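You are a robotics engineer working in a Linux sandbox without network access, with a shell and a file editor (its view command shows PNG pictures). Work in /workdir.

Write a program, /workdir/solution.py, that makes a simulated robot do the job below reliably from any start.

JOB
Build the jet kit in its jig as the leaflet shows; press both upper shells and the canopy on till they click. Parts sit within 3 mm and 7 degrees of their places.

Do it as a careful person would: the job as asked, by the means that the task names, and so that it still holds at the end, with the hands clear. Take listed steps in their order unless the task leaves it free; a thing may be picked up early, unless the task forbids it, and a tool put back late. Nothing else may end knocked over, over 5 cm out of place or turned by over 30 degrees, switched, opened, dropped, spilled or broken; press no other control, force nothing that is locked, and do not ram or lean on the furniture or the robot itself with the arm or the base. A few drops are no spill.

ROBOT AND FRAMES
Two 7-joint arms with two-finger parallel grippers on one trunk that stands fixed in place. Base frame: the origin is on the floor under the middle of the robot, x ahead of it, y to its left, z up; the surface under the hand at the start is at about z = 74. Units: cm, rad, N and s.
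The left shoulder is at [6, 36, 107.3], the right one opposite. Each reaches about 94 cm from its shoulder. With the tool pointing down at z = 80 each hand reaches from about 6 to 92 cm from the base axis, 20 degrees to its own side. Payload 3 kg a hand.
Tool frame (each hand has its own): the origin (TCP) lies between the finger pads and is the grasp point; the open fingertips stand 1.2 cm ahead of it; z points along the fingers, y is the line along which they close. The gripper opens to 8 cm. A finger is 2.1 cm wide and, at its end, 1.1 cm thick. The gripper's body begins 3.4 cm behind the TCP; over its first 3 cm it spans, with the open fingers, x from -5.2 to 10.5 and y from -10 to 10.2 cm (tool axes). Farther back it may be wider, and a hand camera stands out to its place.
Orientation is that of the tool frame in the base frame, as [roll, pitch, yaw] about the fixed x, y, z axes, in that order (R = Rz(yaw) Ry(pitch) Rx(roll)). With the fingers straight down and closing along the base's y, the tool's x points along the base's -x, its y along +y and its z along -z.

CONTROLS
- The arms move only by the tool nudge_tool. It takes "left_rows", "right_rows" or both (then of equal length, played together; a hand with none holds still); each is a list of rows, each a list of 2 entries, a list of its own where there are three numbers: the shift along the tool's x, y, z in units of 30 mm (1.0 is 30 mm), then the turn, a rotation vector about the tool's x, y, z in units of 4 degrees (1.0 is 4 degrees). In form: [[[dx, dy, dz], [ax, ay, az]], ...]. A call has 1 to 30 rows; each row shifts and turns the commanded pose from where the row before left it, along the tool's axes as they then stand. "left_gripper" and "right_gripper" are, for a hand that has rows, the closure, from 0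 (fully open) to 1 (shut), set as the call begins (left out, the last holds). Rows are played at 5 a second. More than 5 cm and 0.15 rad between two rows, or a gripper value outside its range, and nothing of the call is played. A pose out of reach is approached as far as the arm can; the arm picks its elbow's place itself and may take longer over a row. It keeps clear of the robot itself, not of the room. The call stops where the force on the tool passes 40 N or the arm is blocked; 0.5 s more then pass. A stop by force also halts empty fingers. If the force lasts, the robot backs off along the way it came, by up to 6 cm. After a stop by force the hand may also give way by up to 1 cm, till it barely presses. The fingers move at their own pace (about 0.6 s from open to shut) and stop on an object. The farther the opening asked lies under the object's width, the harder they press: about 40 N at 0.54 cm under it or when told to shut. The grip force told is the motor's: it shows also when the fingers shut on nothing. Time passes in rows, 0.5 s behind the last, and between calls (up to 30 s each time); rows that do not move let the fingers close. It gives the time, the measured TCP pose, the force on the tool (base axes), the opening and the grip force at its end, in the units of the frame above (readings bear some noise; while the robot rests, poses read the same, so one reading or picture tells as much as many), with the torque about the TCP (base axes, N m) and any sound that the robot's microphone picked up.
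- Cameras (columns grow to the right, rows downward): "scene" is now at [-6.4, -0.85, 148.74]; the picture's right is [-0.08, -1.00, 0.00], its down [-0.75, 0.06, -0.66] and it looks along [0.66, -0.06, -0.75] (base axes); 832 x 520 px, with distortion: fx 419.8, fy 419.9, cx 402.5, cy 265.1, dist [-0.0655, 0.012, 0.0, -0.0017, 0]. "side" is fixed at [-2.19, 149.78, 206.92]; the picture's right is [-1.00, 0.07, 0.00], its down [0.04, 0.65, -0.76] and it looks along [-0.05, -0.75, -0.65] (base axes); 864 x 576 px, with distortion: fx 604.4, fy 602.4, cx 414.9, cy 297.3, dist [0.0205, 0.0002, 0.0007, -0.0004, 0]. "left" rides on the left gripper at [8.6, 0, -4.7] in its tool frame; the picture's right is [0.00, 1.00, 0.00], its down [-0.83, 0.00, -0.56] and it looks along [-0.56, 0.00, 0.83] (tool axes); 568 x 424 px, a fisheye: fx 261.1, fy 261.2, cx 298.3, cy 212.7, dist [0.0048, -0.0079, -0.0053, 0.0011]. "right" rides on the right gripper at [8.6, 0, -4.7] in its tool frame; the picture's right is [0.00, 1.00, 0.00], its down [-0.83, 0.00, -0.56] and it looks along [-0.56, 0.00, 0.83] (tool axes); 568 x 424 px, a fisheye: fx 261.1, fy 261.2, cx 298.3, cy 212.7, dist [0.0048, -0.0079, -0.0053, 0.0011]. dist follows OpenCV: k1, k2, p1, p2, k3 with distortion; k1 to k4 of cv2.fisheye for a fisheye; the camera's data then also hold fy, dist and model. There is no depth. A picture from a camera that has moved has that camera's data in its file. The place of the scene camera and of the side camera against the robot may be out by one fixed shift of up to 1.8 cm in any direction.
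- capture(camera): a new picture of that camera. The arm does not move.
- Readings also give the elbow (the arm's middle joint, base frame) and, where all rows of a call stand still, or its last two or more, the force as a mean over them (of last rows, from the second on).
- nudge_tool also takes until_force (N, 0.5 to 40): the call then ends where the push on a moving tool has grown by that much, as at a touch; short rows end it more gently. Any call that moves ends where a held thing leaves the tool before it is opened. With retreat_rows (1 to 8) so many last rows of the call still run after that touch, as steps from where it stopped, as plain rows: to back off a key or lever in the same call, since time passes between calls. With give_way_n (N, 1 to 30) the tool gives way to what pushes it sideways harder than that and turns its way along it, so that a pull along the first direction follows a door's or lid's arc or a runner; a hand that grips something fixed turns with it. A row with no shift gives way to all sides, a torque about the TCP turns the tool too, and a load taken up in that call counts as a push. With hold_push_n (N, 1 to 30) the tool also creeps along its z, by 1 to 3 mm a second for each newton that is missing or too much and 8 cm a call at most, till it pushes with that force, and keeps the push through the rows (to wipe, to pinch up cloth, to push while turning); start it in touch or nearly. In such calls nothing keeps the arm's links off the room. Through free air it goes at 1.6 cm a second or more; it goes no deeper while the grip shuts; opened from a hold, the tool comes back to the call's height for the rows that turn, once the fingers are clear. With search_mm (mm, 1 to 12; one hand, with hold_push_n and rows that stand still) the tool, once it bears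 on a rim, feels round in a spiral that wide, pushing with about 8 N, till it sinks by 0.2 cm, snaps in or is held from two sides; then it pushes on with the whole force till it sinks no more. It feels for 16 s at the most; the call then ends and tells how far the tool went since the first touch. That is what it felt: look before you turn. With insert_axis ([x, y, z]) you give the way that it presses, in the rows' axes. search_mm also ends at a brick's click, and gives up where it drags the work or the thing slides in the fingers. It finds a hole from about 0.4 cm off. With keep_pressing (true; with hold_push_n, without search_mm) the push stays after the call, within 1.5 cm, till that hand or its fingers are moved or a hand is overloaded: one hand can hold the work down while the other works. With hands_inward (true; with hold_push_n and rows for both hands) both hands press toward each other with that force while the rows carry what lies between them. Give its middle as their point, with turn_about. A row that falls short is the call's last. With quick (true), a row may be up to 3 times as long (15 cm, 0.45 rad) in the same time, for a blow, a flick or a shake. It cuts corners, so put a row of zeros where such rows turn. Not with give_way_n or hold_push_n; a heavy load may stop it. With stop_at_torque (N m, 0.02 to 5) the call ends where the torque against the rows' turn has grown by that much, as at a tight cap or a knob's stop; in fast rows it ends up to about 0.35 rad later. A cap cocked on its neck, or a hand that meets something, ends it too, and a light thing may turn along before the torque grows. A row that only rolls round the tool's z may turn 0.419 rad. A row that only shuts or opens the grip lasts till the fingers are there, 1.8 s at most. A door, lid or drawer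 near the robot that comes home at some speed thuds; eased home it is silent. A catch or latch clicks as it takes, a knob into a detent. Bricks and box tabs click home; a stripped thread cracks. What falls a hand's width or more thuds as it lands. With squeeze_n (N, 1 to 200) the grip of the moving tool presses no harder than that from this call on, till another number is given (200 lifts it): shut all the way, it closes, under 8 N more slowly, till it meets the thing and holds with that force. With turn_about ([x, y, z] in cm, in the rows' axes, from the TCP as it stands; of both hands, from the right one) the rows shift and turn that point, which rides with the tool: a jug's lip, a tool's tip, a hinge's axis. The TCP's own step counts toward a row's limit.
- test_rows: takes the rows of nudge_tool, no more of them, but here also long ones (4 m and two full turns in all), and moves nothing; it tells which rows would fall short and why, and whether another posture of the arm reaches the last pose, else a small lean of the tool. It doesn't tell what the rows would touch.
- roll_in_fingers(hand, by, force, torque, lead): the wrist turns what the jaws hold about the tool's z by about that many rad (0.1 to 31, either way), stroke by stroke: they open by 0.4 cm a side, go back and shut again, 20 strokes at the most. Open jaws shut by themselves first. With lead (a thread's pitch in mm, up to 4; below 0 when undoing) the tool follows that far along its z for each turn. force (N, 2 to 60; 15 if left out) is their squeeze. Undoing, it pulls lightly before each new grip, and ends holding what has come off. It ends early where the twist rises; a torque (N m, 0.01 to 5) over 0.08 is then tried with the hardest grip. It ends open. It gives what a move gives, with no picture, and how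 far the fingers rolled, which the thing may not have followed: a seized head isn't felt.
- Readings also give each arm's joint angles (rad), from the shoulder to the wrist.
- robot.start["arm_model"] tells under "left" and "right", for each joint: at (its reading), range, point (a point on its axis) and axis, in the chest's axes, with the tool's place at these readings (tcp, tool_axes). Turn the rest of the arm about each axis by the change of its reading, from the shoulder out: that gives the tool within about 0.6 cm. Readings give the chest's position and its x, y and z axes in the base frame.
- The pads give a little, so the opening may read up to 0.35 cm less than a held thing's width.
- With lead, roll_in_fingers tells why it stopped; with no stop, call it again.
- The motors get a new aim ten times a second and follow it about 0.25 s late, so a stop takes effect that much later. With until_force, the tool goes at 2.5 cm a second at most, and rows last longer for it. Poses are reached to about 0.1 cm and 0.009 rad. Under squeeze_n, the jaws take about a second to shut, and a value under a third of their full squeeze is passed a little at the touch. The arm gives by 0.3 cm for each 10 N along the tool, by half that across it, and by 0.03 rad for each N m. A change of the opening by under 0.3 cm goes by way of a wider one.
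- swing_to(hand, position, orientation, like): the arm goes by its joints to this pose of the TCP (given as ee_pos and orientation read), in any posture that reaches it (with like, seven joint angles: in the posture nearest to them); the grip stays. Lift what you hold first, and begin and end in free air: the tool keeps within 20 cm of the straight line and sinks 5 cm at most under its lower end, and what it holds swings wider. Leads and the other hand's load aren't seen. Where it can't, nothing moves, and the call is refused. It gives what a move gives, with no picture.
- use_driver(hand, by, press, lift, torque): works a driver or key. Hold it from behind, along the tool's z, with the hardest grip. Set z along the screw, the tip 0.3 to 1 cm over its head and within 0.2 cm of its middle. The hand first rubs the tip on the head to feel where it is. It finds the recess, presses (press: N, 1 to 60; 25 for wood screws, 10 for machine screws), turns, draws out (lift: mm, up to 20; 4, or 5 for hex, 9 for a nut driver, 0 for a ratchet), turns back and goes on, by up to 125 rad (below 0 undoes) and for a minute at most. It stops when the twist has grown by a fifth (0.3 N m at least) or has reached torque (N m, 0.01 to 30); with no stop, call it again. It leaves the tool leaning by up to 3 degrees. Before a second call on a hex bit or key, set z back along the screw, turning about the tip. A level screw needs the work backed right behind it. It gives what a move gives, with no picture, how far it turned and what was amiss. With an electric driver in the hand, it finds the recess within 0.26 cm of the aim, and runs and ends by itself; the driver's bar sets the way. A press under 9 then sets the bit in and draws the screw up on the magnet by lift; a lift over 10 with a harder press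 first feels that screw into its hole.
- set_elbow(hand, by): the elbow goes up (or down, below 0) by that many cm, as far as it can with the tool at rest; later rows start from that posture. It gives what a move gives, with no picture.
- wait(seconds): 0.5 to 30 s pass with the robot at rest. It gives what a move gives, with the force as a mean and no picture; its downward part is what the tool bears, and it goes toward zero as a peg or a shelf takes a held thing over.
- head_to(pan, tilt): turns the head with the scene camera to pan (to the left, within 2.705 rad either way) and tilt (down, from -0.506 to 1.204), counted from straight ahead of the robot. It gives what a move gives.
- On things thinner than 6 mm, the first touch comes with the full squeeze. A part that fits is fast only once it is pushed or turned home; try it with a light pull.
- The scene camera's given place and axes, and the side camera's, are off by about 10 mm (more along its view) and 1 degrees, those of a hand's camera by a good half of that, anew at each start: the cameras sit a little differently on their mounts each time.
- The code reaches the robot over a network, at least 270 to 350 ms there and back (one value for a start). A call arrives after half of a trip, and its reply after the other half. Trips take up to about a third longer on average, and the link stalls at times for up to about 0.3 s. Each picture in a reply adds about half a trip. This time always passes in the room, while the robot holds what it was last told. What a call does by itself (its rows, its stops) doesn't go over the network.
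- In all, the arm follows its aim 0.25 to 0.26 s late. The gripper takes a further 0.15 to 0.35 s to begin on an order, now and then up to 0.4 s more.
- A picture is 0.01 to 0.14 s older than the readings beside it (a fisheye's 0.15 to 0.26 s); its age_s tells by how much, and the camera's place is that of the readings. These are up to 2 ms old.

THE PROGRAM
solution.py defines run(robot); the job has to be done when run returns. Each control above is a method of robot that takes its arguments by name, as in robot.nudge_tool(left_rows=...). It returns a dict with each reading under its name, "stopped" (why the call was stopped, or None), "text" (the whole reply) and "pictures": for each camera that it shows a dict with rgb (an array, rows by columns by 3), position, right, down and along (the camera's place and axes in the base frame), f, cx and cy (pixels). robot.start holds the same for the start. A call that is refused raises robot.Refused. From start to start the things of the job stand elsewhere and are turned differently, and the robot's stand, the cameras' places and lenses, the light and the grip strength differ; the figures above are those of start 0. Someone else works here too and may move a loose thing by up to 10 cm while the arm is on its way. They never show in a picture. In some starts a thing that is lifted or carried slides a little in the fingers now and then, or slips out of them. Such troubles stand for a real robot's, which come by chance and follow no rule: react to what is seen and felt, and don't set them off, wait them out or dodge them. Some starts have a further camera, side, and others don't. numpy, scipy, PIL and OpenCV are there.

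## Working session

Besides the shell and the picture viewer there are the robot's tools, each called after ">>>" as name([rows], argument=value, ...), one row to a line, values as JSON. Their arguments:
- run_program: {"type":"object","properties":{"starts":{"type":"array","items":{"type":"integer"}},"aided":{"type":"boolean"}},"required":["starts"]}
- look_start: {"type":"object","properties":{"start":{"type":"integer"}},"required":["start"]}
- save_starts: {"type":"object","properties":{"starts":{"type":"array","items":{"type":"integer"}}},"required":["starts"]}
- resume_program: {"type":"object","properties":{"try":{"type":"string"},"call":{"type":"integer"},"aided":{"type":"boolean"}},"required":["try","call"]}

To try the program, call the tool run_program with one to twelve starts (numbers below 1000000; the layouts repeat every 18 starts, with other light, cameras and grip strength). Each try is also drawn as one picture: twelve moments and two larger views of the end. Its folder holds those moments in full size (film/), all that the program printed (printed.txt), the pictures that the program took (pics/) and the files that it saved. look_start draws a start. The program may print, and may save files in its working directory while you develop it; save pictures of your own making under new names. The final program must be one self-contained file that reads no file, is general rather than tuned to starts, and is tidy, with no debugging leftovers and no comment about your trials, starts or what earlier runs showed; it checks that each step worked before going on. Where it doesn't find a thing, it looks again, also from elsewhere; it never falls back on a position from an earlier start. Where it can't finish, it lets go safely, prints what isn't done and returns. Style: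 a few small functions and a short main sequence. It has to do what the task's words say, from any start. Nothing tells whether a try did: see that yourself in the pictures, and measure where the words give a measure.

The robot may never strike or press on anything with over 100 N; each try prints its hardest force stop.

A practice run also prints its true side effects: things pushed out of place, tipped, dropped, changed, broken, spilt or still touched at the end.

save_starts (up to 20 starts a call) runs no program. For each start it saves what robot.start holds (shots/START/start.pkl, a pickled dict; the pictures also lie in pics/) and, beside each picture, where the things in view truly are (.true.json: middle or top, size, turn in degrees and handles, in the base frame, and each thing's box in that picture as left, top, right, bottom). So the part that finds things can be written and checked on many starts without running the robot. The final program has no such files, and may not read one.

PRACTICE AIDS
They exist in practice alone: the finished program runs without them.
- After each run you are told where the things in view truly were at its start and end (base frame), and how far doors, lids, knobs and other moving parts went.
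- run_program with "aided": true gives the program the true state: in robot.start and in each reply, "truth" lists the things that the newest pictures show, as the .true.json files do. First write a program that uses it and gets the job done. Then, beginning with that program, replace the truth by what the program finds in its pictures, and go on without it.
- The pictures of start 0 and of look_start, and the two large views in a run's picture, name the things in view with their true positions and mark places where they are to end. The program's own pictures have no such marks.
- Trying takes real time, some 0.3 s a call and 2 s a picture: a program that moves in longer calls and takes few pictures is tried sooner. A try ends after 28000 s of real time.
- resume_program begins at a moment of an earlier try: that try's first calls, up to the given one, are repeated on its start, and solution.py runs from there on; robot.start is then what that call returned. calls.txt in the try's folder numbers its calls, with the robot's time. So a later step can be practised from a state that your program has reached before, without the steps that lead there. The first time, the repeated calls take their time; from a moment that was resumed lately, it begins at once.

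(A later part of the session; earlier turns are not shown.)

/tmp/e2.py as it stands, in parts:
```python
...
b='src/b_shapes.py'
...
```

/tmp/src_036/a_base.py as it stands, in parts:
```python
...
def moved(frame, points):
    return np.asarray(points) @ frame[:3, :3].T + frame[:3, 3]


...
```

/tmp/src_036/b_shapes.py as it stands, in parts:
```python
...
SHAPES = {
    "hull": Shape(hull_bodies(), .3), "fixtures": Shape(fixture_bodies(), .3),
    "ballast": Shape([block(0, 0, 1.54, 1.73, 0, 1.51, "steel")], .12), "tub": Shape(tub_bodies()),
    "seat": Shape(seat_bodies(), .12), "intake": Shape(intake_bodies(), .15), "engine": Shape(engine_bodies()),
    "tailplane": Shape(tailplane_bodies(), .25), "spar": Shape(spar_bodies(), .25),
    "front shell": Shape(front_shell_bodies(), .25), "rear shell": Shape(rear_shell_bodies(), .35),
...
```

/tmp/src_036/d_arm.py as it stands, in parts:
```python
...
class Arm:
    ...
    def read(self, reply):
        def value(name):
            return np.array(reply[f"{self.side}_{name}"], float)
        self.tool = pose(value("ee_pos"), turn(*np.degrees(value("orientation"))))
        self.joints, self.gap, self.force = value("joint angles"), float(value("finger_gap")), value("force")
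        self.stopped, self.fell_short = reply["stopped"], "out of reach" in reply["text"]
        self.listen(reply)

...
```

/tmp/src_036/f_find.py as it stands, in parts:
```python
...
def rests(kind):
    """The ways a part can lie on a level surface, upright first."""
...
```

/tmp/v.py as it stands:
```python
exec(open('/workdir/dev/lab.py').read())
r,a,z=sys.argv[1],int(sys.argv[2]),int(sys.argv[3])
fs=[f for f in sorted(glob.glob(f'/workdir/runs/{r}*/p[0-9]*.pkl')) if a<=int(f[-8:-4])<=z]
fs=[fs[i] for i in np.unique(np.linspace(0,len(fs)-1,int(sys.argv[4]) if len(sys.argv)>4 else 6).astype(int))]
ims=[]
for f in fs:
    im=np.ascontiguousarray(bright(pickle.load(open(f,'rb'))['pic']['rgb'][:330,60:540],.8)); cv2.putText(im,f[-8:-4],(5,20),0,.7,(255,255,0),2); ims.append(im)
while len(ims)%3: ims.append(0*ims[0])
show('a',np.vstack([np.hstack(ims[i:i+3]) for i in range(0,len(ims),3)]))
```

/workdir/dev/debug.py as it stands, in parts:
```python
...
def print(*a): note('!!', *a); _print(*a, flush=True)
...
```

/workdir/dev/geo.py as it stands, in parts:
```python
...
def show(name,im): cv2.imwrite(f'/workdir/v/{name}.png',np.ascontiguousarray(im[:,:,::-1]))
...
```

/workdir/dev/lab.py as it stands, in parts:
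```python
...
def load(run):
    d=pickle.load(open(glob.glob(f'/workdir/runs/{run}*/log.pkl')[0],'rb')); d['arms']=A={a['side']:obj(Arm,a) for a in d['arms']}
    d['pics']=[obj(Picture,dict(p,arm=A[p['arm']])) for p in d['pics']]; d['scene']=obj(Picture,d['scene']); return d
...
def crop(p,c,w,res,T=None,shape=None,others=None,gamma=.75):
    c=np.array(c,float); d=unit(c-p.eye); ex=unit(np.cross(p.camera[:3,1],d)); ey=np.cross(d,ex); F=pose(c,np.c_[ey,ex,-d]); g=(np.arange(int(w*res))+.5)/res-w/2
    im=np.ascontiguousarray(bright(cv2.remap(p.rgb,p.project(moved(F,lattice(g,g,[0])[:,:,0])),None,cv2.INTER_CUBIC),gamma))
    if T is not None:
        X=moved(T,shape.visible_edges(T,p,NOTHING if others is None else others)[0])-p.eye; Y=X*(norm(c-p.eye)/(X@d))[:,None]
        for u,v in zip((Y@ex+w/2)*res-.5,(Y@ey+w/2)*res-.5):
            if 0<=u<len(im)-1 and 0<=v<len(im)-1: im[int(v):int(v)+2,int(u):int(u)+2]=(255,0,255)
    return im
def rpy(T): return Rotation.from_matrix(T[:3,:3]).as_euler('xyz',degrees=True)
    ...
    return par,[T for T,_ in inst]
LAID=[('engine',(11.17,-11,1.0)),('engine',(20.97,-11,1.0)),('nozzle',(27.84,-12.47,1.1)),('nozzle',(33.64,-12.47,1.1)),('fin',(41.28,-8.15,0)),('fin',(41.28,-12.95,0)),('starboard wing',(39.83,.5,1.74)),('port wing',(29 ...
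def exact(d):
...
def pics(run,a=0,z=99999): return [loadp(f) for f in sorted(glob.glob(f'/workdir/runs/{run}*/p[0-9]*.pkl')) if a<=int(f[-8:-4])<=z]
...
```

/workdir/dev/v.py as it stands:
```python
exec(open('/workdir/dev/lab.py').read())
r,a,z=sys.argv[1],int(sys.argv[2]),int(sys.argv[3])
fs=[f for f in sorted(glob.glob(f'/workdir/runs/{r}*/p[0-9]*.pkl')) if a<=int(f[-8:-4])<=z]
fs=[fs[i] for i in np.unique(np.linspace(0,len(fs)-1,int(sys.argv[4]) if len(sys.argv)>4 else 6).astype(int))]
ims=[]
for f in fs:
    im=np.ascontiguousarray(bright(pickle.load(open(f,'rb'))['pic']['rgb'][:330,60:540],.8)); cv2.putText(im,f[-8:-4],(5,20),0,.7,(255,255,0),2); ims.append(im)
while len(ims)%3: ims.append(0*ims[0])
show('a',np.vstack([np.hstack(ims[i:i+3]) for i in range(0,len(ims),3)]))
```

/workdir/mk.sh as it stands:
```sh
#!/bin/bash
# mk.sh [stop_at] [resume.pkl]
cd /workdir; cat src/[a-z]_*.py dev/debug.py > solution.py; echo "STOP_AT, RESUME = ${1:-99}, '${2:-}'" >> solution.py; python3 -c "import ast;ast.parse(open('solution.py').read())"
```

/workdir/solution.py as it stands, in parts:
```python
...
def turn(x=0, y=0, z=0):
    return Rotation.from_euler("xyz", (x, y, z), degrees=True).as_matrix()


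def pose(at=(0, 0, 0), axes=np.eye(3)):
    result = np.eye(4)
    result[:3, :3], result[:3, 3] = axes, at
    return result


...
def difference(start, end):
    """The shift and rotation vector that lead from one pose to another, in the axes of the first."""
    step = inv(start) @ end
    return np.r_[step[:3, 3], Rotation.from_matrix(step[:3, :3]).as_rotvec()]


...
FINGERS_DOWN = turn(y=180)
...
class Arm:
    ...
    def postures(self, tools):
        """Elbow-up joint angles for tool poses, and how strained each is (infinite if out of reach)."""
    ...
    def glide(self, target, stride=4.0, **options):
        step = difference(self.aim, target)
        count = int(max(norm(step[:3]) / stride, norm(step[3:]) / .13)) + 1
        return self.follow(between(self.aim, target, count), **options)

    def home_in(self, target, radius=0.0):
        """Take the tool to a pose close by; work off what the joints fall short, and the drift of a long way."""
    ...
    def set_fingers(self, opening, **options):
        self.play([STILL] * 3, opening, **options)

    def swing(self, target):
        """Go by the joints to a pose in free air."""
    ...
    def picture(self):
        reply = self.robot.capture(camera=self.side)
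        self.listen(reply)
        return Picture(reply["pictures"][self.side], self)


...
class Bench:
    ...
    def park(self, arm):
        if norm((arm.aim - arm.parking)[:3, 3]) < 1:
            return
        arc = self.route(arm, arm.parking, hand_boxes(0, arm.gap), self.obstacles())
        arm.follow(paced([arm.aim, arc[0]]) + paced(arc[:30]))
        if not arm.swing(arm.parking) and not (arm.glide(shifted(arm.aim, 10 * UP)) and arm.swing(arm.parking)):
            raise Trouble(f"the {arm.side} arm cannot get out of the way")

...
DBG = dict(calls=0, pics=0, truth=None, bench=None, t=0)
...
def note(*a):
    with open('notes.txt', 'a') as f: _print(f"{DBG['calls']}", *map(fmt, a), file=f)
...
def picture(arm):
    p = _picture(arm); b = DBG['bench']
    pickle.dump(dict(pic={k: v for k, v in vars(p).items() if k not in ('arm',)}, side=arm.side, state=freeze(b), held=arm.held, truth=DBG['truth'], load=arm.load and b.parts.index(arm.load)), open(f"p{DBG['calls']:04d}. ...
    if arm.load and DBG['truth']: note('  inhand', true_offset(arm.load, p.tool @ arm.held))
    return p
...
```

View /workdir/v/a.png

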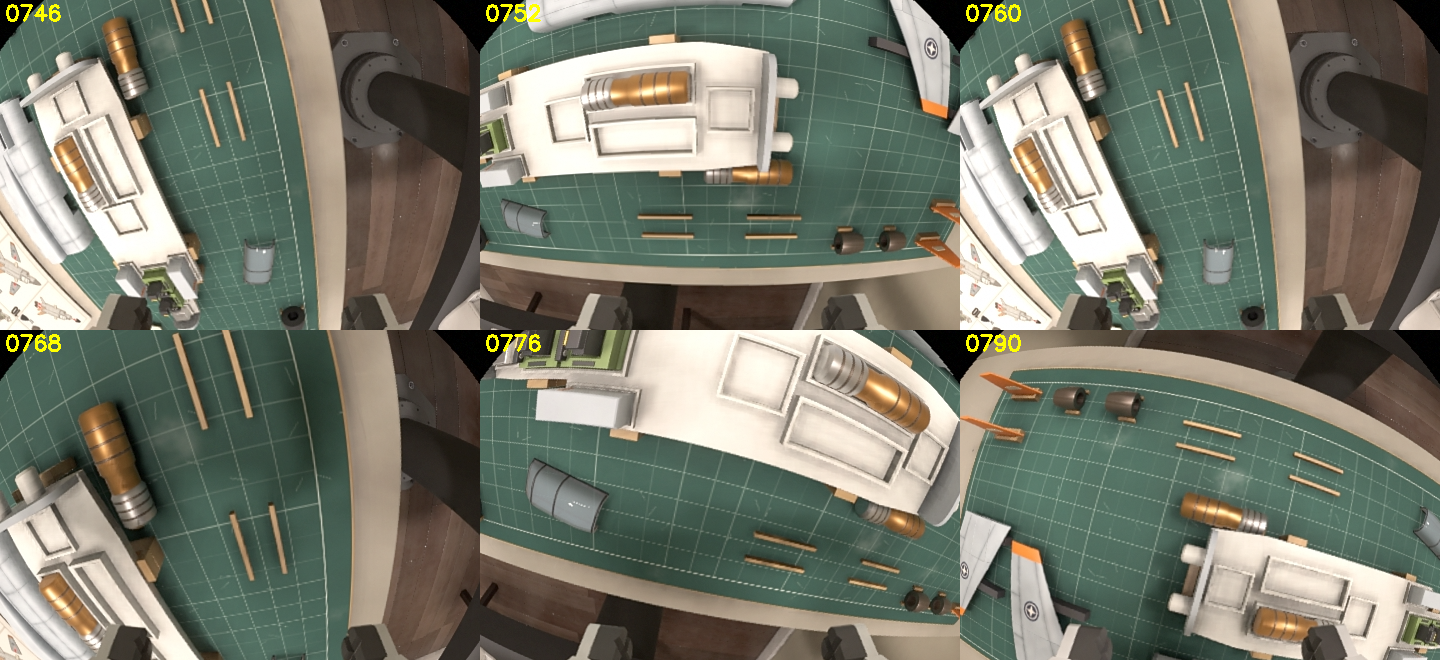

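```bash
cd /workdir && python3 - <<'E'
exec(open('/workdir/dev/lab.py').read())
C=[('113',1180,1196,'canopy'),('113',1390,1410,'canopy'),('119',960,1009,'canopy'),('113',2120,2150,'starboard wing'),('123',1740,1766,'port wing'),('113',1815,1842,'intake'),
('111',780,800,'fin'),('113',420,470,'fin'),('113',1090,1119,'fin'),('119',660,693,'fin'),('123',450,473,'fin'),('123',770,789,'fin')]
ims=[]
for r,a,z,k in C:
    P=pics('036_start'+r,a,z); b=P[-1].bench
    ts=[t for t in b.parts if t.kind==k and t.where is not None and not t.step]
    t=min(ts,key=lambda t:norm((t.centre-P[-1].eye)[:2])); p=min(P[-6:],key=lambda p:norm(p.eye-t.centre))
    print(r,k,moved(inv(b.mat),t.centre),rpy(inv(b.mat)@t.where))
    im=crop(p,t.centre,16,22,t.where,t.shape); cv2.putText(im,f'{r} {k} {p.n}',(5,20),0,.6,(255,255,0),2); ims.append(im)
show('a',np.vstack([np.hstack(ims[i:i+4]) for i in range(0,12,4)]))
E
```

```text
113 canopy [-13.3   -1.39   1.99] [ -0.91  18.5  -48.59]
113 canopy [-8.15 -5.35  0.91] [ -3.73  -0.96 -31.97]
119 canopy [-20.72   1.54   0.85] [179.44  -1.54  49.86]
113 starboard wing [25.42 14.25  1.39] [-14.76 -21.68   0.72]
123 port wing [24.44  3.24  1.38] [-3.88 24.14 -9.77]
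113 intake [-12.66  -1.78   1.19] [  0.01  -0.   -53.27]
111 fin [27.34  1.94  0.25] [-88.16   0.    -4.44]
113 fin [24.61  4.49  0.23] [-89.66   0.03   9.56]
113 fin [ 44.77 -11.16   0.63] [-103.03  -15.19  -61.51]
119 fin [ 42.13 -13.02   2.56] [-0.    0.   -0.39]
123 fin [28.79  0.75  0.99] [-72.09  -0.76  -2.15]
123 fin [29.98  1.    0.25] [-90.64  -0.38   1.64]
```

View /workdir/v/a.png

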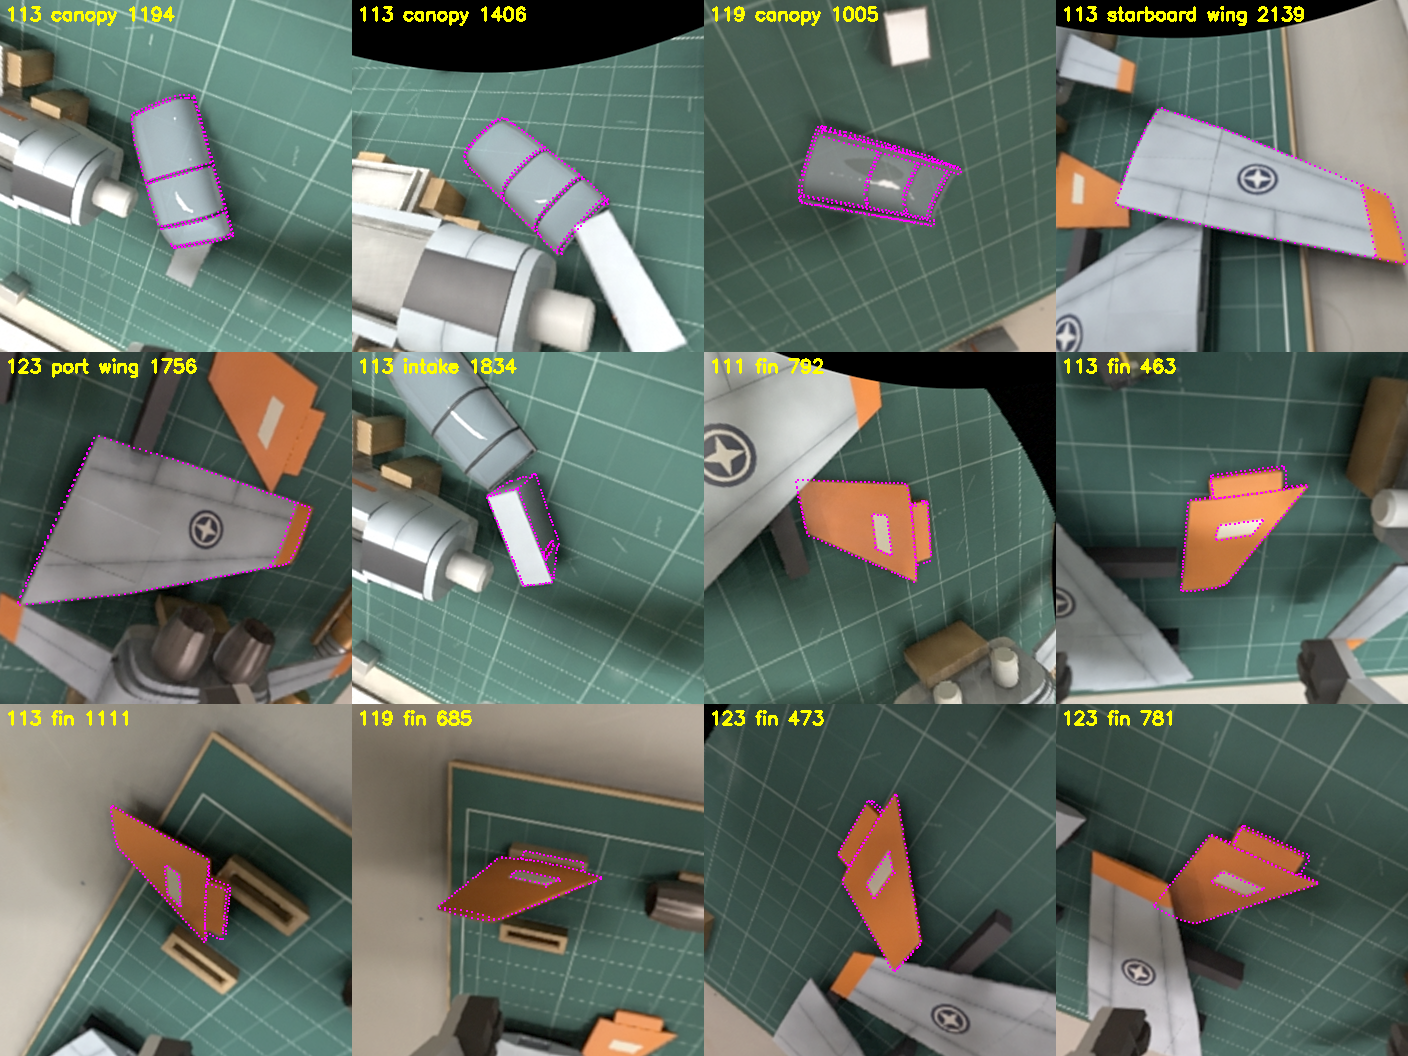

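```bash
cd /workdir && python3 - <<'E'
import pickle,glob,numpy as np
last={}
for f in sorted(glob.glob('runs/036_start113/p[0-9]*.pkl')):
    d=pickle.load(open(f,'rb'))
    for t in d['truth'] or []:
        if t['name'] in('ejection seat','jet engine','air intake','nose ballast'):
            c=np.array(t['centre']); L=last.setdefault(t['name'],[])
            m=[x for x in L if np.linalg.norm(x[0]-c)<.35]
            if m: m[0][1]=f[-8:-4]
            else: L.append([c,f[-8:-4],f[-8:-4]])
for k,L in last.items():
    for c,z,a in L: print(k,c,a,z)
E
grep -n "HEARD.*thud\|STOP" runs/036_start113/notes.txt | cut -c1-160 | head -20;  grep -n "STOP" runs/036_start123/notes.txt | cut -c1-260
```

```text
nose ballast [75.4  8.3 75.7] 0008 2593
ejection seat [ 58.4 -23.3  76.5] 0008 2593
ejection seat [44.  -8.  76.5] 0008 2182
ejection seat [ 19.9 -57.3   0.7] 2194 2593
air intake [62.5 20.2 76.1] 0008 1196
air intake [46.7  6.3 76.1] 0008 2593
air intake [59.5 18.6 76.1] 1207 1243
air intake [58.8 17.7 76.1] 1252 2593
jet engine [49.5 -6.2 76. ] 0008 2381
jet engine [ 49.5 -16.   76. ] 0008 2593
jet engine [49.6 -4.8 76. ] 2402 2593
141:361 HEARD ['heard: thud']
726:2185 HEARD ['heard: thud']
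103:315 STOP nudge_tool stopped in row 11 (left hand): the force on the tool passed its limit at 40 N (the readings are from after the stop); the commanded pose is now the measured one 
```

```bash
cd /workdir && ./lg 036_start113 2150 2200 | cut -c1-170; awk '$1>=2176 && $1<=2188' runs/036_start113/replies.txt | cut -c1-260; echo; ./lg 036_start113 2370 2405 | cut -c1-150; echo; ./lg 036_start123 286 345 | cut -c1-170;  awk '$1>=310 && $1<=317' runs/036_start123/replies.txt | cut -c1-260; python3 dev/v.py 036_start123 292 320 6
```

```text
2150 FAIL starboard wing the starboard wing could not be fitted
2152 --- 19 port wing
2160 review seat q0.38 0.13
2160 review starboard wing q0.76 0.07
2160 review port wing q0.92 0.32
2166 spar [-0.04 0.02 0.00|-0.2 0.0 0.0] [-0.04 -0.02 -0.03|-0.4 0.3 0.2]
2172   located TRUE[-0.04  0.06 -0.04] dyaw0 tilt0/0
2172 plan right w6.4 tcp[ 1.58 -3.71  0.8 ] lean0/0 c1.3 from[29.9 13.1  1.7]
2181 gap port wing -0.20 (-0.7 -0.3 0.3) [-0.04 -0.01 -0.01|-0.1 0.1 -0.3]
2182   inhand TRUE[-0.03  0.08 -0.05] dyaw0 tilt1/0
2182 held port wing 0.77 0.89 [-0.02 0.03 0.04|0.2 0.1 -0.2]
2185 HEARD ['heard: thud']
2186 DROP port wing 8/15 (6.9 -13.9 8.4) 0.00
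2186 !! Trying again, as I let go.
2200 review seat q0.03 0.38
2176 4930.7 nudge r 2 {} [70.03, -26.48, 78.87] [-0.5, 0.2, -0.5] [0.02, -0.01, -0.03] 8.01 | 
2177 4931.9 nudge r 2 {} [70.04, -26.3, 78.92] [0.6, 0.5, 0.0] [0.03, -0.02, 0.0] 8.01 | 
2178 4933.1 nudge r 2 {} [70.04, -26.42, 78.9] [-0.4, 0.7, 0.1] [0.01, -0.01, 0.01] 8.01 | 
2179 4934.9 nudge r 5 {'until_force': 5} [69.94, -26.46, 77.55] [0.2, -0.2, 1.0] [-0.02, 0.01, -0.02] 8.01 | 
2180 4936.1 nudge r 2 {} [70.07, -26.37, 77.55] [0.2, 0.0, -0.6] [-0.01, -0.03, -0.01] 8.01 | 
2181 4938.3 nudge r 3 {'squeeze_n': 35, 'right_gripper': 1.0} [70.07, -26.38, 77.55] [0.11, -0.11, 0.17] [0.01, 0.03, -0.02] 6.16 | 
2183 4941.0 nudge r 7 {'until_force': 10} [70.01, -26.5, 80.51] [-0.2, -0.2, 0.0] [0.0, 0.01, 0.0] 6.16 | 
2184 4943.6 nudge r 8 {} [56.94, -8.13, 84.43] [0.9, -0.7, -0.4] [0.03, 0.02, 0.01] 6.16 | 
2185 4945.2 nudge r 4 {'right_gripper': 0.08} [47.9, -1.57, 84.26] [-0.4, 0.0, 0.6] [0.01, -0.03, -0.01] 7.37 | heard: thud
2186 4948.6 nudge r 3 {'right_gripper': 1.0} [47.92, -1.59, 84.25] [0.17, -0.03, 0.03] [0.02, 0.02, 0.02] 0.0 | 
2187 4949.8 nudge l 2 {} [42.0, 35.97, 137.29] [0.17, 0.0, 0.34] [0.05, 0.0, 0.0] 7.98 | 
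2188 4951.1 nudge r 2 {} [47.92, -1.59, 84.25] [0.12, -0.1, 0.12] [0.0, 0.0, 0.03] 0.0 | 

2375 spar [-0.01 0.01 0.00|0.1 0.0 -0.0] [-0.03 -0.00 -0.02|-0.3 0.4 0.3]
2381   located TRUE[-0.07  0.04 -0.04] dyaw-0 tilt19/18
2381 plan left w6.1 tcp[ 1.81 -4.98  0.8 ] lean4/18 c1.9 from[10.3 -4.8  0.5]
2393 gap port wing -1.20 (0.4 -0.5 12.2) [0.14 0.20 -0.67|-0.1 -0.1 -0.1]
2394 !! Trying again, as the fingers did not close on the port wing.

286 DROP rear shell 11/21 (-1.1 7.1 10.2) 0.00
286 !! Trying again, as I let go.
298 review ballast q0.33 0.11
298 review intake q0.15 0.53
312 wide intake 0 q0.45
315 STOP nudge_tool stopped in row 11 (left hand): the force on the tool passed its limit at 40 N (the readings are from afte
319   located TRUE[ 6.71 -4.18 -1.27] dyaw-27 tilt0/7
319 review rear shell q0.03 0.29
333 wide rear shell 0 q0.30
311 628.7 nudge l 7 {'left_gripper': 0.0} [65.17, 27.31, 90.42] [-0.27, -0.67, 0.0] [0.04, -0.01, 0.0] 8.02 | 
313 635.3 nudge l 6 {'left_gripper': 0.0} [64.09, 21.26, 84.27] [0.01, 0.17, -0.12] [0.03, 0.0, 0.0] 8.02 | 
315 638.9 nudge l 11 {'left_gripper': 0.0} [62.22, 25.86, 79.34] [-6.65, 6.37, 23.3] [-0.05, 0.09, 0.08] 8.02 | stopped in row 11 (left hand): the force on the tool passed its limit at 40 N (the readings are from after the stop); the commanded pose is now the 
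316 641.8 nudge l 9 {'left_gripper': 0.0} [58.71, 21.58, 86.35] [-0.44, -0.18, -0.01] [0.01, 0.0, -0.02] 8.02 | 
```

View /workdir/v/a.png

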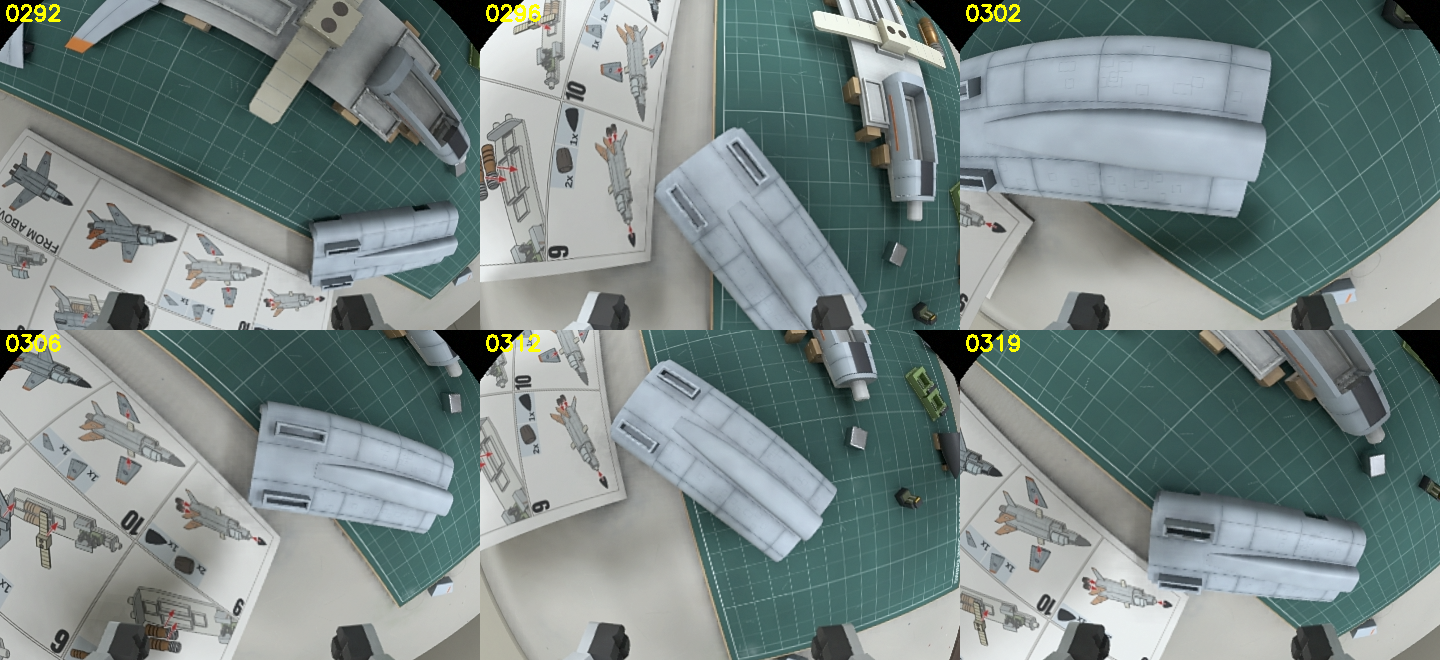

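```bash
cd /workdir && cat dev/mkx.sh && cat src/a_base.py | sed -n 1,85p && grep -n "def finger_boxes" -A12 src/c_pic.py
```

```text
#!/bin/bash
# mkx.sh experiment.py state.pkl : solution.py = src + debug + experiment (defines _run(robot) using DBG['bench'])
cd /workdir; ./mk.sh 99 $2; cat $1 >> solution.py
"""Build the swing-wing trainer kit in its jig.

The hand cameras are calibrated on the grid of the cutting mat. Each part is found by matching its
shape to pictures, gripped where the hand has room both at the part and at its place, measured again
in the fingers, eased in by touch, and looked at afterwards. Lengths are in cm, angles in degrees.
A part's frame has x aft, y to starboard and z up; the jet's and the mat's have z = 0 on the mat.
"""
import itertools
import re
from contextlib import suppress
from dataclasses import dataclass
from functools import cache, cached_property

import cv2
import numpy as np
from numpy.linalg import inv, norm
from scipy.spatial import ConvexHull, KDTree
from scipy.spatial.transform import Rotation

cv2.setNumThreads(1)


class Trouble(Exception):
    """A step did not work out."""


class Lost(Trouble):
    """A part was sought everywhere in vain."""


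class NoRoom(Trouble):
    """No hand can take any of the poses that would do."""


# ---------------------------------------------------------------- poses

@cache
def turn(x=0, y=0, z=0):
    return Rotation.from_euler("xyz", (x, y, z), degrees=True).as_matrix()


def pose(at=(0, 0, 0), axes=np.eye(3)):
    result = np.eye(4)
    result[:3, :3], result[:3, 3] = axes, at
    return result


def twist(step):
    """The pose for a shift and a rotation vector (rad)."""
    return pose(step[:3], Rotation.from_rotvec(step[3:]).as_matrix())


def difference(start, end):
    """The shift and rotation vector that lead from one pose to another, in the axes of the first."""
    step = inv(start) @ end
    return np.r_[step[:3, 3], Rotation.from_matrix(step[:3, :3]).as_rotvec()]


def shifted(frame, by):
    return pose(frame[:3, 3] + by, frame[:3, :3])


def between(start, end, count):
    step = difference(start, end)
    return [start @ twist(step * share) for share in np.linspace(0, 1, count + 1)[1:]]


def moved(frame, points):
    return np.asarray(points) @ frame[:3, :3].T + frame[:3, 3]


def unit(vectors):
    return vectors / (norm(vectors, axis=-1, keepdims=True) + 1e-12)


def dot(a, b):
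    return np.einsum("...i,...i", a, b)


def lattice(*axes):
    return np.stack(np.meshgrid(*axes, indexing="ij"), -1).astype(float)


UP = np.array([0.0, 0.0, 1.0])
FINGERS_DOWN = turn(y=180)
123:def finger_boxes(closed, opened):
124-    """All that the fingers sweep between two openings, as boxes in the tool's frame."""
125-    one = FINGER + np.array([(0, closed / 2, 0), (0, opened / 2, 0)])
126-    return np.concatenate([one, np.sort(one * (1, -1, 1), axis=1)])
127-
128-
129-def is_mat(rgb):
130-    red, green, blue = np.moveaxis(rgb.astype(np.float32), -1, 0)
131-    return (green > 1.2 * red + 3) & (green > .9 * blue) & (blue > 1.05 * red)
132-
133-
134-def mat_outline(pictures, guess, cell):
135-    """The frame of the mat, from the green in a plan view about a guessed frame."""
```

```bash
cd /workdir && sed -n 50,127p src/c_pic.py; ./mk.sh; cat >> solution.py <<'E'
def _run(robot):
    b = DBG['bench']; L, R = b.arms
    for a in b.arms: b.park(a)
    def attempt_(name, rel):
        # rel: right tool in the left tool's frame
        M = np.array([52, 0, 102.])
        Rs = Rotation.random(1500, random_state=1).as_matrix()
        A = np.array([pose(M, r) for r in Rs]); B = A @ rel
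        ok = (A[:, 2, 2] < .3) & (B[:, 2, 2] < .3) & (A[:, 1, 2] < -.3) & (B[:, 1, 2] > .3)
        A, B = A[ok], B[ok]
        c = L.postures(A)[1] + R.postures(B)[1] + (2 + A[:, 1, 2] - B[:, 1, 2]) / 2
        i = c.argmin(); A, B = A[i], B[i]
        note(name, ok.sum(), np.isfinite(c).sum(), c[i], A[:3, 2], A[:3, 0], B[:3, 2], B[:3, 0])
        note('swing', L.swing(A), R.swing(B @ pose((0, 0, -18))))
        L.set_fingers(3); R.set_fingers(2.5); L.home_in(A)
        for d in (12, 8, 6, 4, 3, 2, 1, 0):
            t = B @ pose((0, 0, -d)); ok = R.glide(t, 1)
            note(d, ok, difference(t, R.tool), difference(A, L.tool), R.force)
            if not ok: break
        R.picture(); L.picture()
        R.glide(B @ pose((0, 0, -18)))
        note('park', R.swing(R.parking), L.swing(L.parking))
    give = pose((0, 1.05, -.35), np.c_[(0, 0, -1), (1, 0, 0), (0, -1, 0)])
    take = pose((1, 0, 4.5), FINGERS_DOWN)
    attempt_('fin', inv(give) @ take)
    attempt_('crossed', pose((0, 0, 1.5), turn(z=90) @ turn(y=180)))
    attempt_('beside', pose((3, 0, 1), turn(y=180)))
E
```

```text
        return (self.centre + self.focal * local[..., :2] * (radius / across)[..., None]).astype(np.float32)

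    def sample(self, image, pixels):
        flat = pixels.reshape(len(pixels), -1, 2).astype(np.float32)
        return cv2.remap(image, flat, None, cv2.INTER_LINEAR).reshape(pixels.shape[:-1] + image.shape[2:])

    def plan_view(self, frame, xs, ys, z=0.0):
        """The picture as it lies on a level of a frame, indexed by x and y, and where it shows that level."""
        points = moved(frame, lattice(xs, ys, [z])[:, :, 0])
        pixels = self.project(points)
        return self.sample(self.rgb, pixels).astype(np.float32), self.shows(pixels)

    def shows(self, pixels):
        return self.sample(self.open_view, pixels) == 255

    @cached_property
    def open_view(self):
        """The pixels that show the room rather than the gripper or the rim of the lens."""
        mask = np.full(self.rgb.shape[:2], 255, np.uint8)
        if self.arm:
            mask[norm(lattice(*map(np.arange, mask.shape)) - self.centre[::-1], axis=-1) > self.focal[0]] = 0
            palm = self.project(moved(self.tool, [(2.2, y, -3.3) for y in np.linspace(-10, 10, 11)]))
            cv2.fillPoly(mask, [np.int32([(0, palm[0, 1]), *palm, (999, palm[-1, 1]), (999, 999), (0, 999)])], 0)
            for pixels in self.project(moved(self.tool, box_corners(finger_boxes(self.gap, self.gap)) * (.8, 1, 1))):
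                cv2.fillConvexPoly(mask, cv2.convexHull(pixels.round().astype(np.int32)), 0)
        return cv2.erode(mask, np.ones((5, 5), np.uint8), borderValue=0)

    @cached_property
    def plain(self):
        """The picture with the mat's thin grid lines taken out."""
        opened = cv2.morphologyEx(self.rgb, cv2.MORPH_OPEN, cv2.getStructuringElement(cv2.MORPH_ELLIPSE, (5, 5)))
        on_mat = cv2.erode(is_mat(opened).astype(np.uint8), np.ones((3, 3), np.uint8))
        return np.where(on_mat[..., None] > 0, opened, self.rgb)

    def tones(self, mat):
        """Each pixel's row in the table of tones, under the standard light."""
        if self.tone_rows is None:
            red, green, blue = np.moveaxis(np.log(cv2.blur(self.plain, (2, 2)) + np.float32(2)) + lighting(self, mat), -1, 0)
            steps = (np.dstack([(red + green + blue) / 3, red - green, blue - green]) - TONE_LOW) / TONE_STEP
            self.tone_rows = np.ravel_multi_index(steps.round().astype(int).T, TONE_COUNT, mode="clip").T.astype(np.int32)
        return self.tone_rows


@cache
def odds_table():
    """For each tone and paint, from 0 to 255: how much better that paint explains it than bare ground or chance."""
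    seen = np.float32(TONE_LOW + TONE_STEP * lattice(*map(np.arange, TONE_COUNT)).reshape(-1, 3))
    density = np.column_stack([(1 + (((seen - tone[:3]) / tone[3:]) ** 2).sum(1) / 5) ** -4 / tone[3:].prod()
                               for tone in np.float32(list(TONES.values()))])
    rivals = np.column_stack([density[:, 2:].max(1)] * 2 + [density[:, :2].max(1)] * (len(PAINTS) - 2))
    return np.uint8(255 * density / (density + rivals / 3 + 8))


def within(corners, points, margin=0.0):
    return ((points[..., :2] > corners[0] + margin) & (points[..., :2] < corners[1] - margin)).all(-1)


def lighting(picture, mat):
    """What to add to a picture's log colours so that mat and table look as they do under a standard light."""
    eye, span = moved(inv(mat), picture.eye), np.arange(-25, 25, .7)
    spots = lattice(eye[0] + span, eye[1] + span)
    view, shown = picture.plan_view(mat, eye[0] + span, eye[1] + span, -.3)
    on_mat = shown & within(MAT_CORNERS, spots, 1) & is_mat(view)
    on_table = shown & within(TABLE_CORNERS, spots, 1) & ~within(MAT_CORNERS, spots, -1) & (spots[..., 1] < 19)
    ratios = np.vstack([(57, 88, 78) / (view[on_mat] + 2), (170, 160, 144) / (view[on_table] + 2)])
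    return np.median(np.log(ratios), axis=0) if len(ratios) > 20 else np.zeros(3)


def box_corners(boxes):
    """The corners of boxes that are given by their lowest and highest ones."""
    return boxes[:, list(itertools.product((0, 1), repeat=3)), (0, 1, 2)]


def finger_boxes(closed, opened):
    """All that the fingers sweep between two openings, as boxes in the tool's frame."""
    one = FINGER + np.array([(0, closed / 2, 0), (0, opened / 2, 0)])
    return np.concatenate([one, np.sort(one * (1, -1, 1), axis=1)])
```

>>> run_program(starts=[0], aided=true)

```text
start 0: the program ran to its end; ended at 120 s after 58 calls; force stops 0; side effects: none; picture: runs/037_start0/film.png
truly, at the start (base frame, cm): nose ballast middle [56.5, 39.0, 74.7], turned -143.0 degrees; cockpit tub middle [46.5, -14.3, 75.0], turned 83.0 degrees; ejection seat middle [47.3, 2.3, 75.5], turned -3.0 degrees; ejection seat middle [47.2, -8.3, 75.5], turned -111.0 degrees; air intake middle [64.4, 16.6, 76.1], turned -160.0 degrees; jet engine middle [54.5, -11.2, 76.0], turned -180.0 degrees; exhaust nozzle middle [53.0, -29.1, 76.1], turned 18.0 degrees; port kit wing middle [72.8, -31.0, 76.7], turned -90.0 degrees; tail fin middle [52.5, -41.9, 77.9], turned -90.0 degrees; air intake middle [57.7, 7.2, 76.1], turned -148.0 degrees; jet engine middle [54.5, -21.0, 76.0], turned -180.0 degrees; exhaust nozzle middle [53.0, -34.9, 76.1], turned 18.0 degrees; starboard kit wing middle [71.7, -41.0, 76.7], turned -90.0 degrees; tail fin middle [57.3, -41.9, 77.9], turned -90.0 degrees; spar carrier middle [72.7, 22.0, 76.2], turned -90.0 degrees; tailplane middle [71.9, 35.8, 75.9], turned -151.0 degrees
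truly, at the end (base frame, cm): nose ballast middle [56.5, 39.0, 74.7], turned -143.0 degrees; cockpit tub middle [46.5, -14.3, 75.0], turned 83.0 degrees; ejection seat middle [47.3, 2.3, 75.5], turned -3.0 degrees; ejection seat middle [47.2, -8.3, 75.5], turned -111.0 degrees; air intake middle [64.4, 16.6, 76.1], turned -160.0 degrees; jet engine middle [54.5, -11.2, 76.0], turned -180.0 degrees; exhaust nozzle middle [53.0, -29.1, 76.1], turned 18.0 degrees; port kit wing middle [72.8, -31.0, 76.7], turned -90.0 degrees; tail fin middle [52.5, -41.9, 77.9], turned -90.0 degrees; air intake middle [57.7, 7.2, 76.1], turned -148.0 degrees; jet engine middle [54.5, -21.0, 76.0], turned -180.0 degrees; exhaust nozzle middle [53.0, -34.9, 76.1], turned 18.0 degrees; starboard kit wing middle [71.7, -41.0, 76.7], turned -90.0 degrees; tail fin middle [57.3, -41.9, 77.9], turned -90.0 degrees; spar carrier middle [72.7, 22.0, 76.2], turned -90.0 degrees; tailplane middle [71.9, 35.8, 75.9], turned -151.0 degrees
```

```bash
cd /workdir && cat runs/037_start0/notes.txt | cut -c1-220; grep -v '| *$' runs/037_start0/replies.txt | cut -c1-330 | head
```

```text
4 fin 94 65 0.31 (0.4 -0.7 -0.6) (0.5 0.7 -0.5) (0.5 0.7 -0.5) (-0.8 0.1 -0.6)
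6 swing True True
10 12 True [0.04 -0.05 -0.04|-0.1 -0.0 -0.2] [0.03 0.03 -0.02|-0.1 0.1 0.1] (-0.5 -0.3 -0.1)
11 8 True [-0.01 0.01 -0.07|-0.1 -0.0 -0.2] [0.03 0.03 -0.02|-0.1 0.1 0.1] (-0.4 0.7 0.9)
12 6 True [0.01 0.03 -0.13|-0.1 -0.0 -0.2] [0.03 0.03 -0.02|-0.1 0.1 0.1] (0.0 0.1 0.2)
13 4 True [-0.02 -0.02 -0.02|0.1 -0.0 -0.2] [0.03 0.03 -0.02|-0.1 0.1 0.1] (-1.2 0.0 0.6)
14 3 True [-0.02 -0.02 -0.03|-0.1 -0.0 -0.2] [0.03 0.03 -0.02|-0.1 0.1 0.1] (0.8 1.1 1.2)
15 2 True [-0.01 0.03 0.02|-0.1 -0.0 -0.2] [0.03 0.03 -0.02|-0.1 0.1 0.1] (-0.4 -0.6 0.1)
16 1 True [0.02 -0.01 0.08|-0.1 -0.0 -0.2] [0.03 0.03 -0.02|-0.1 0.1 0.1] (-0.3 -0.4 -0.7)
17 0 True [-0.05 0.03 0.03|-0.1 0.0 -0.3] [0.03 0.03 -0.02|-0.1 0.1 0.1] (0.7 0.4 1.3)
22 park True True
22 crossed 198 41 0.12 (-0.2 -1.0 0.1) (0.5 -0.2 -0.8) (0.2 1.0 -0.1) (-0.8 0.2 -0.5)
24 swing True True
28 12 True [-0.05 -0.09 -0.01|-0.0 0.1 0.3] [-0.01 0.02 0.01|0.1 0.1 -0.3] (-0.4 0.5 0.2)
29 8 True [-0.01 0.12 0.04|-0.0 0.1 0.2] [-0.01 0.02 0.01|0.1 0.1 -0.3] (-0.5 0.1 0.0)
30 6 True [-0.07 0.05 0.06|-0.0 0.1 0.2] [-0.01 0.02 0.01|0.1 0.1 -0.3] (-0.3 0.4 0.3)
31 4 True [-0.04 0.02 0.10|0.1 0.1 0.3] [-0.01 0.02 0.01|0.1 0.1 -0.3] (0.6 0.5 0.3)
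32 3 True [-0.03 0.01 0.10|-0.1 0.2 0.2] [-0.01 0.02 0.01|0.1 0.1 -0.3] (0.2 -0.3 0.1)
33 2 True [-0.07 -0.05 0.12|-0.1 0.2 0.2] [-0.01 0.02 0.01|0.1 0.1 -0.3] (0.5 0.7 -0.3)
34 1 True [-0.06 -0.02 0.12|-0.1 0.2 0.2] [-0.01 0.02 0.01|0.1 0.1 -0.3] (-0.1 -0.4 0.5)
35 0 True [0.01 -0.02 0.13|-0.1 0.2 0.2] [-0.01 0.02 0.01|0.1 0.1 -0.3] (0.0 0.4 -0.4)
40 park True True
40 beside 198 52 0.11 (0.0 -1.0 -0.1) (-0.3 -0.1 1.0) (-0.0 1.0 0.1) (0.3 0.1 -1.0)
42 swing True True
46 12 True [-0.00 -0.02 -0.02|0.1 0.2 -0.0] [0.01 -0.00 -0.02|-0.2 -0.2 -0.1] (0.2 -0.4 -0.1)
47 8 True [-0.08 0.00 0.01|0.1 0.1 -0.0] [0.01 -0.00 -0.02|-0.2 -0.2 -0.1] (0.5 0.5 0.4)
48 6 True [-0.04 0.03 0.04|-0.0 0.1 -0.0] [0.01 -0.00 -0.02|-0.2 -0.2 -0.1] (0.1 -0.2 0.2)
49 4 True [-0.01 0.02 0.00|-0.0 0.1 -0.0] [0.01 -0.00 -0.02|-0.2 -0.2 -0.1] (0.1 0.4 -0.4)
50 3 True [-0.12 0.05 0.01|0.1 0.1 -0.0] [0.01 -0.00 -0.02|-0.2 -0.2 -0.1] (0.2 0.3 -0.9)
51 2 True [0.00 0.08 -0.02|-0.0 0.1 -0.0] [0.01 -0.00 -0.02|-0.2 -0.2 -0.1] (0.7 0.0 -0.4)
52 1 True [0.05 0.04 0.03|-0.0 0.1 -0.0] [0.01 -0.00 -0.02|-0.2 -0.2 -0.1] (0.4 1.2 -0.1)
53 0 True [0.04 0.06 -0.01|0.1 0.1 -0.0] [0.01 -0.00 -0.02|-0.2 -0.2 -0.1] (0.7 0.1 -0.4)
58 park True True
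58 end rss96 pics6 cpu3 real48
```

```bash
cd /workdir && cat dev/ed.py; sed -n 1,30p src/c_pic.py; python3 - <<'E'
exec(open('/workdir/dev/lab.py').read())
for k in SHAPES:
    if k not in('hull','fixtures'): print(k,[r[2,:3].round(2).tolist() for r in rests(k)])
E
grep -h "via" runs/03[345]*/notes.txt | cut -d' ' -f2-12 | cut -c1-90
```

```text
def sub(p,old,new,cnt=1):
    p='/workdir/'+p; s=open(p).read(); assert old in s,(p,old); open(p,'w').write(s.replace(old,new,cnt))
def cut(p,a,b,new):
    p='/workdir/'+p; s=open(p).read(); i=s.index(a); j=s.index(b,i) if b else len(s); open(p,'w').write(s[:i]+new+s[j:])


# ---------------------------------------------------------------- pictures

MAT_CORNERS = np.array([(-37.0, -17.0), (47.0, 17.0)])
MAT_THICKNESS = 1.0
TABLE_CORNERS = np.array([(-61.0, -20.8), (70.5, 40.0)])
GRID_CROSSING = np.array([1.0, .99])
GRID_PITCH = np.array([1.9905, 1.978])
GRID_HEIGHT = 0.045
FINGER = np.array([((-1.05, inner, back), (1.05, outer, front)) for front, back, inner, outer in
                   ((1.25, .3, 0, 1.12), (.3, -.6, 0, 1.4), (-.6, -1.4, .05, 1.9), (-1.4, -3.4, .7, 2.7))])
TONE_LOW, TONE_STEP, TONE_COUNT = np.array([2.5, -.8, -.95]), np.array([.1, .015, .015]), (36, 100, 94)


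def given_camera(shot):
    axes = np.column_stack([shot["right"], shot["down"], shot["along"]])
    return pose(shot["position"], Rotation.from_matrix(axes).as_matrix())


class Picture:
    """A picture and the camera that took it; a hand camera sits where its arm's calibration says."""

    tone_rows = None

    def __init__(self, shot, arm=None):
        self.rgb, self.arm, self.given = shot["rgb"], arm, given_camera(shot)
        self.focal, self.centre = np.array([shot["f"], shot.get("fy", shot["f"])]), np.array([shot["cx"], shot["cy"]])
        self.dist, self.fisheye = np.array(shot.get("dist", [0] * 5), float), shot.get("model") == "fisheye"
        if arm:
ballast [[0.0, 0.0, 1.0], [1.0, 0.0, 0.0], [0.0, 1.0, 0.0]]
tub [[0.0, 0.0, 1.0], [-0.0, -1.0, 0.0], [0.0, 1.0, 0.0], [-0.0, 0.0, -1.0], [0.99, 0.0, -0.15]]
seat [[0.0, 0.0, 1.0], [-1.0, 0.0, 0.0], [0.0, 1.0, 0.0], [-0.0, -1.0, 0.0], [0.95, 0.0, -0.31]]
intake [[0.0, 0.0, 1.0], [-0.0, -1.0, 0.02], [0.0, 1.0, 0.02], [0.93, 0.0, 0.38], [-1.0, 0.0, 0.0], [0.04, 0.0, -1.0]]
engine [[0.0, 0.0, 1.0], [1.0, 0.0, 0.0], [-1.0, 0.0, 0.0]]
tailplane [[0.0, 0.0, 1.0], [0.98, 0.0, -0.21], [-0.0, 0.0, -1.0]]
spar [[0.0, 0.0, 1.0], [1.0, 0.0, 0.0], [-0.0, 0.0, -1.0]]
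front shell [[0.0, 0.0, 1.0], [-0.0, -1.0, 0.01], [0.0, 1.0, 0.01], [0.02, 0.04, -1.0], [-1.0, 0.0, 0.0], [1.0, 0.0, 0.0]]
rear shell [[0.0, 0.0, 1.0], [1.0, 0.0, 0.0], [-0.04, 0.0, -1.0]]
fin [[0.0, 0.0, 1.0], [0.0, 1.0, 0.03], [-0.0, -1.0, 0.03]]
canopy [[0.0, 0.0, 1.0], [0.0, 0.0, -1.0]]
nozzle [[0.0, 0.0, 1.0], [1.0, 0.0, 0.0], [-1.0, 0.0, 0.0]]
nose cone [[0.0, 0.0, 1.0], [-1.0, 0.0, 0.0]]
starboard wing [[0.0, 0.0, 1.0], [-0.0, -0.04, -1.0]]
port wing [[0.0, 0.0, 1.0], [0.0, 0.04, -1.0]]
via left w2.3 tcp[ 1.29 -0.18  1.01] lean12/12 c6.3 from[24.2
via None
via None
via right w2.6 tcp[1.29 0.09 0.85] lean6/6 c5.7 from[ 27.9 -12.6
via right w2.6 tcp[ 1.29 -0.    0.8 ]
via left w2.6 tcp[1.29 0.09 0.85] lean6/6 c5.6 from[ 27.8 -12.5
via right w2.6 tcp[1.29 0.09 0.85] lean6/6 c5.8 from[ 33.6 -12.5
via left w4.5 tcp[-0.44  0.14  2.65] lean12/12 c5.3 from[-13.1
via left w2.6 tcp[1.29 0.09 0.85] lean6/6 c5.7 from[ 27.8 -12.5
via left w2.3 tcp[1.2  0.   0.88] lean0/0 c5.9
via right w2.2 tcp[6.96 0.   4.53] lean17/18 c4.9 from[5.4
via right w2.3 tcp[1.2  0.   0.88] lean0/0 c5.7
via right w2.6 tcp[1.29 0.41 0.9 ] lean6/6 c5.8 from[ 33.5
via left w1.5 tcp[0.9  0.   3.21] lean24/24 c7.9
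via right w2.6 tcp[ 1.29 -0.41  0.9 ] lean6/6 c5.6
via left w2.6 tcp[1.29 0.41 0.9 ] lean6/6 c5.8 from[ 33.6
via rear shell right w2.3 tcp[ 5.8  -0.  
via nozzle left w2.6 tcp[1.29 0.09 0.85] lean6/6 c5.7 from[ 27.8
via nozzle left w2.3 tcp[1.2  0.   0.88] lean0/0
via nozzle None
via nozzle None
via nozzle None
via nozzle None
via nozzle None
via nozzle None
via nozzle None
via rear shell left w2.3 tcp[ 5.8  -0.  
via nozzle left w2.6 tcp[ 1.29 -0.41  0.9 ] lean6/6
via nozzle left w2.6 tcp[1.29 0.41 0.9 ] lean6/6 c5.6 from[
via starboard wing None
via starboard wing None
via starboard wing None
via starboard wing None
via starboard wing None
via starboard wing None
via starboard wing None
via starboard wing None
via starboard wing None
via intake left w1.5 tcp[0.9  0.   3.21] lean24/24
via intake left w1.5 tcp[0.9  0.   3.21] lean24/24
via rear shell left w2.3 tcp[5.71 0.   4.25] lean6/6
via nozzle right w2.6 tcp[ 1.29 -0.    0.8
via nozzle left w2.6 tcp[1.29 0.41 0.9 ] lean6/6 c5.8 from[
via rear shell left w2.3 tcp[5.71 0.   4.25] lean6/6
via nozzle right w2.6 tcp[ 1.29 -0.41  0.9 ] lean6/6
via nozzle right w2.6 tcp[ 1.29 -0.    0.8
via rear shell right w2.3 tcp[ 5.8  -0.  
via canopy None
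via canopy None
via nozzle right w2.6 tcp[ 1.29 -0.41  0.9 ] lean6/6
via nozzle right w2.6 tcp[1.29 0.09 0.85] lean6/6 c5.9 from[ 33.6
via rear shell left w2.3 tcp[5.89 0.01 4.25] lean6/6 c2.3 from[
via nozzle left w2.6 tcp[1.29 0.09 0.85] lean6/6 c5.7 from[ 27.8
via nozzle left w2.6 tcp[1.29 0.41 0.9 ] lean6/6 c5.7 from[
via rear shell left w2.3 tcp[ 5.8  -0.  
via nozzle left w2.6 tcp[ 1.29 -0.41  0.9 ] lean6/6
via nozzle right w2.6 tcp[1.29 0.09 0.85] lean6/6 c5.8 from[ 33.6
via port wing None
via port wing None
via port wing None
via port wing None
via port wing None
via port wing None
via port wing None
via port wing None
via port wing None
via intake left w4.5 tcp[-0.44  0.14  2.65] lean12/12 c5.4
via rear shell left w2.3 tcp[5.75 0.   4.48] lean30/30
via nozzle right w2.6 tcp[1.29 0.09 0.85] lean6/6 c5.6 from[ 27.8
via nozzle right w2.3 tcp[1.2  0.   0.88] lean0/0
```

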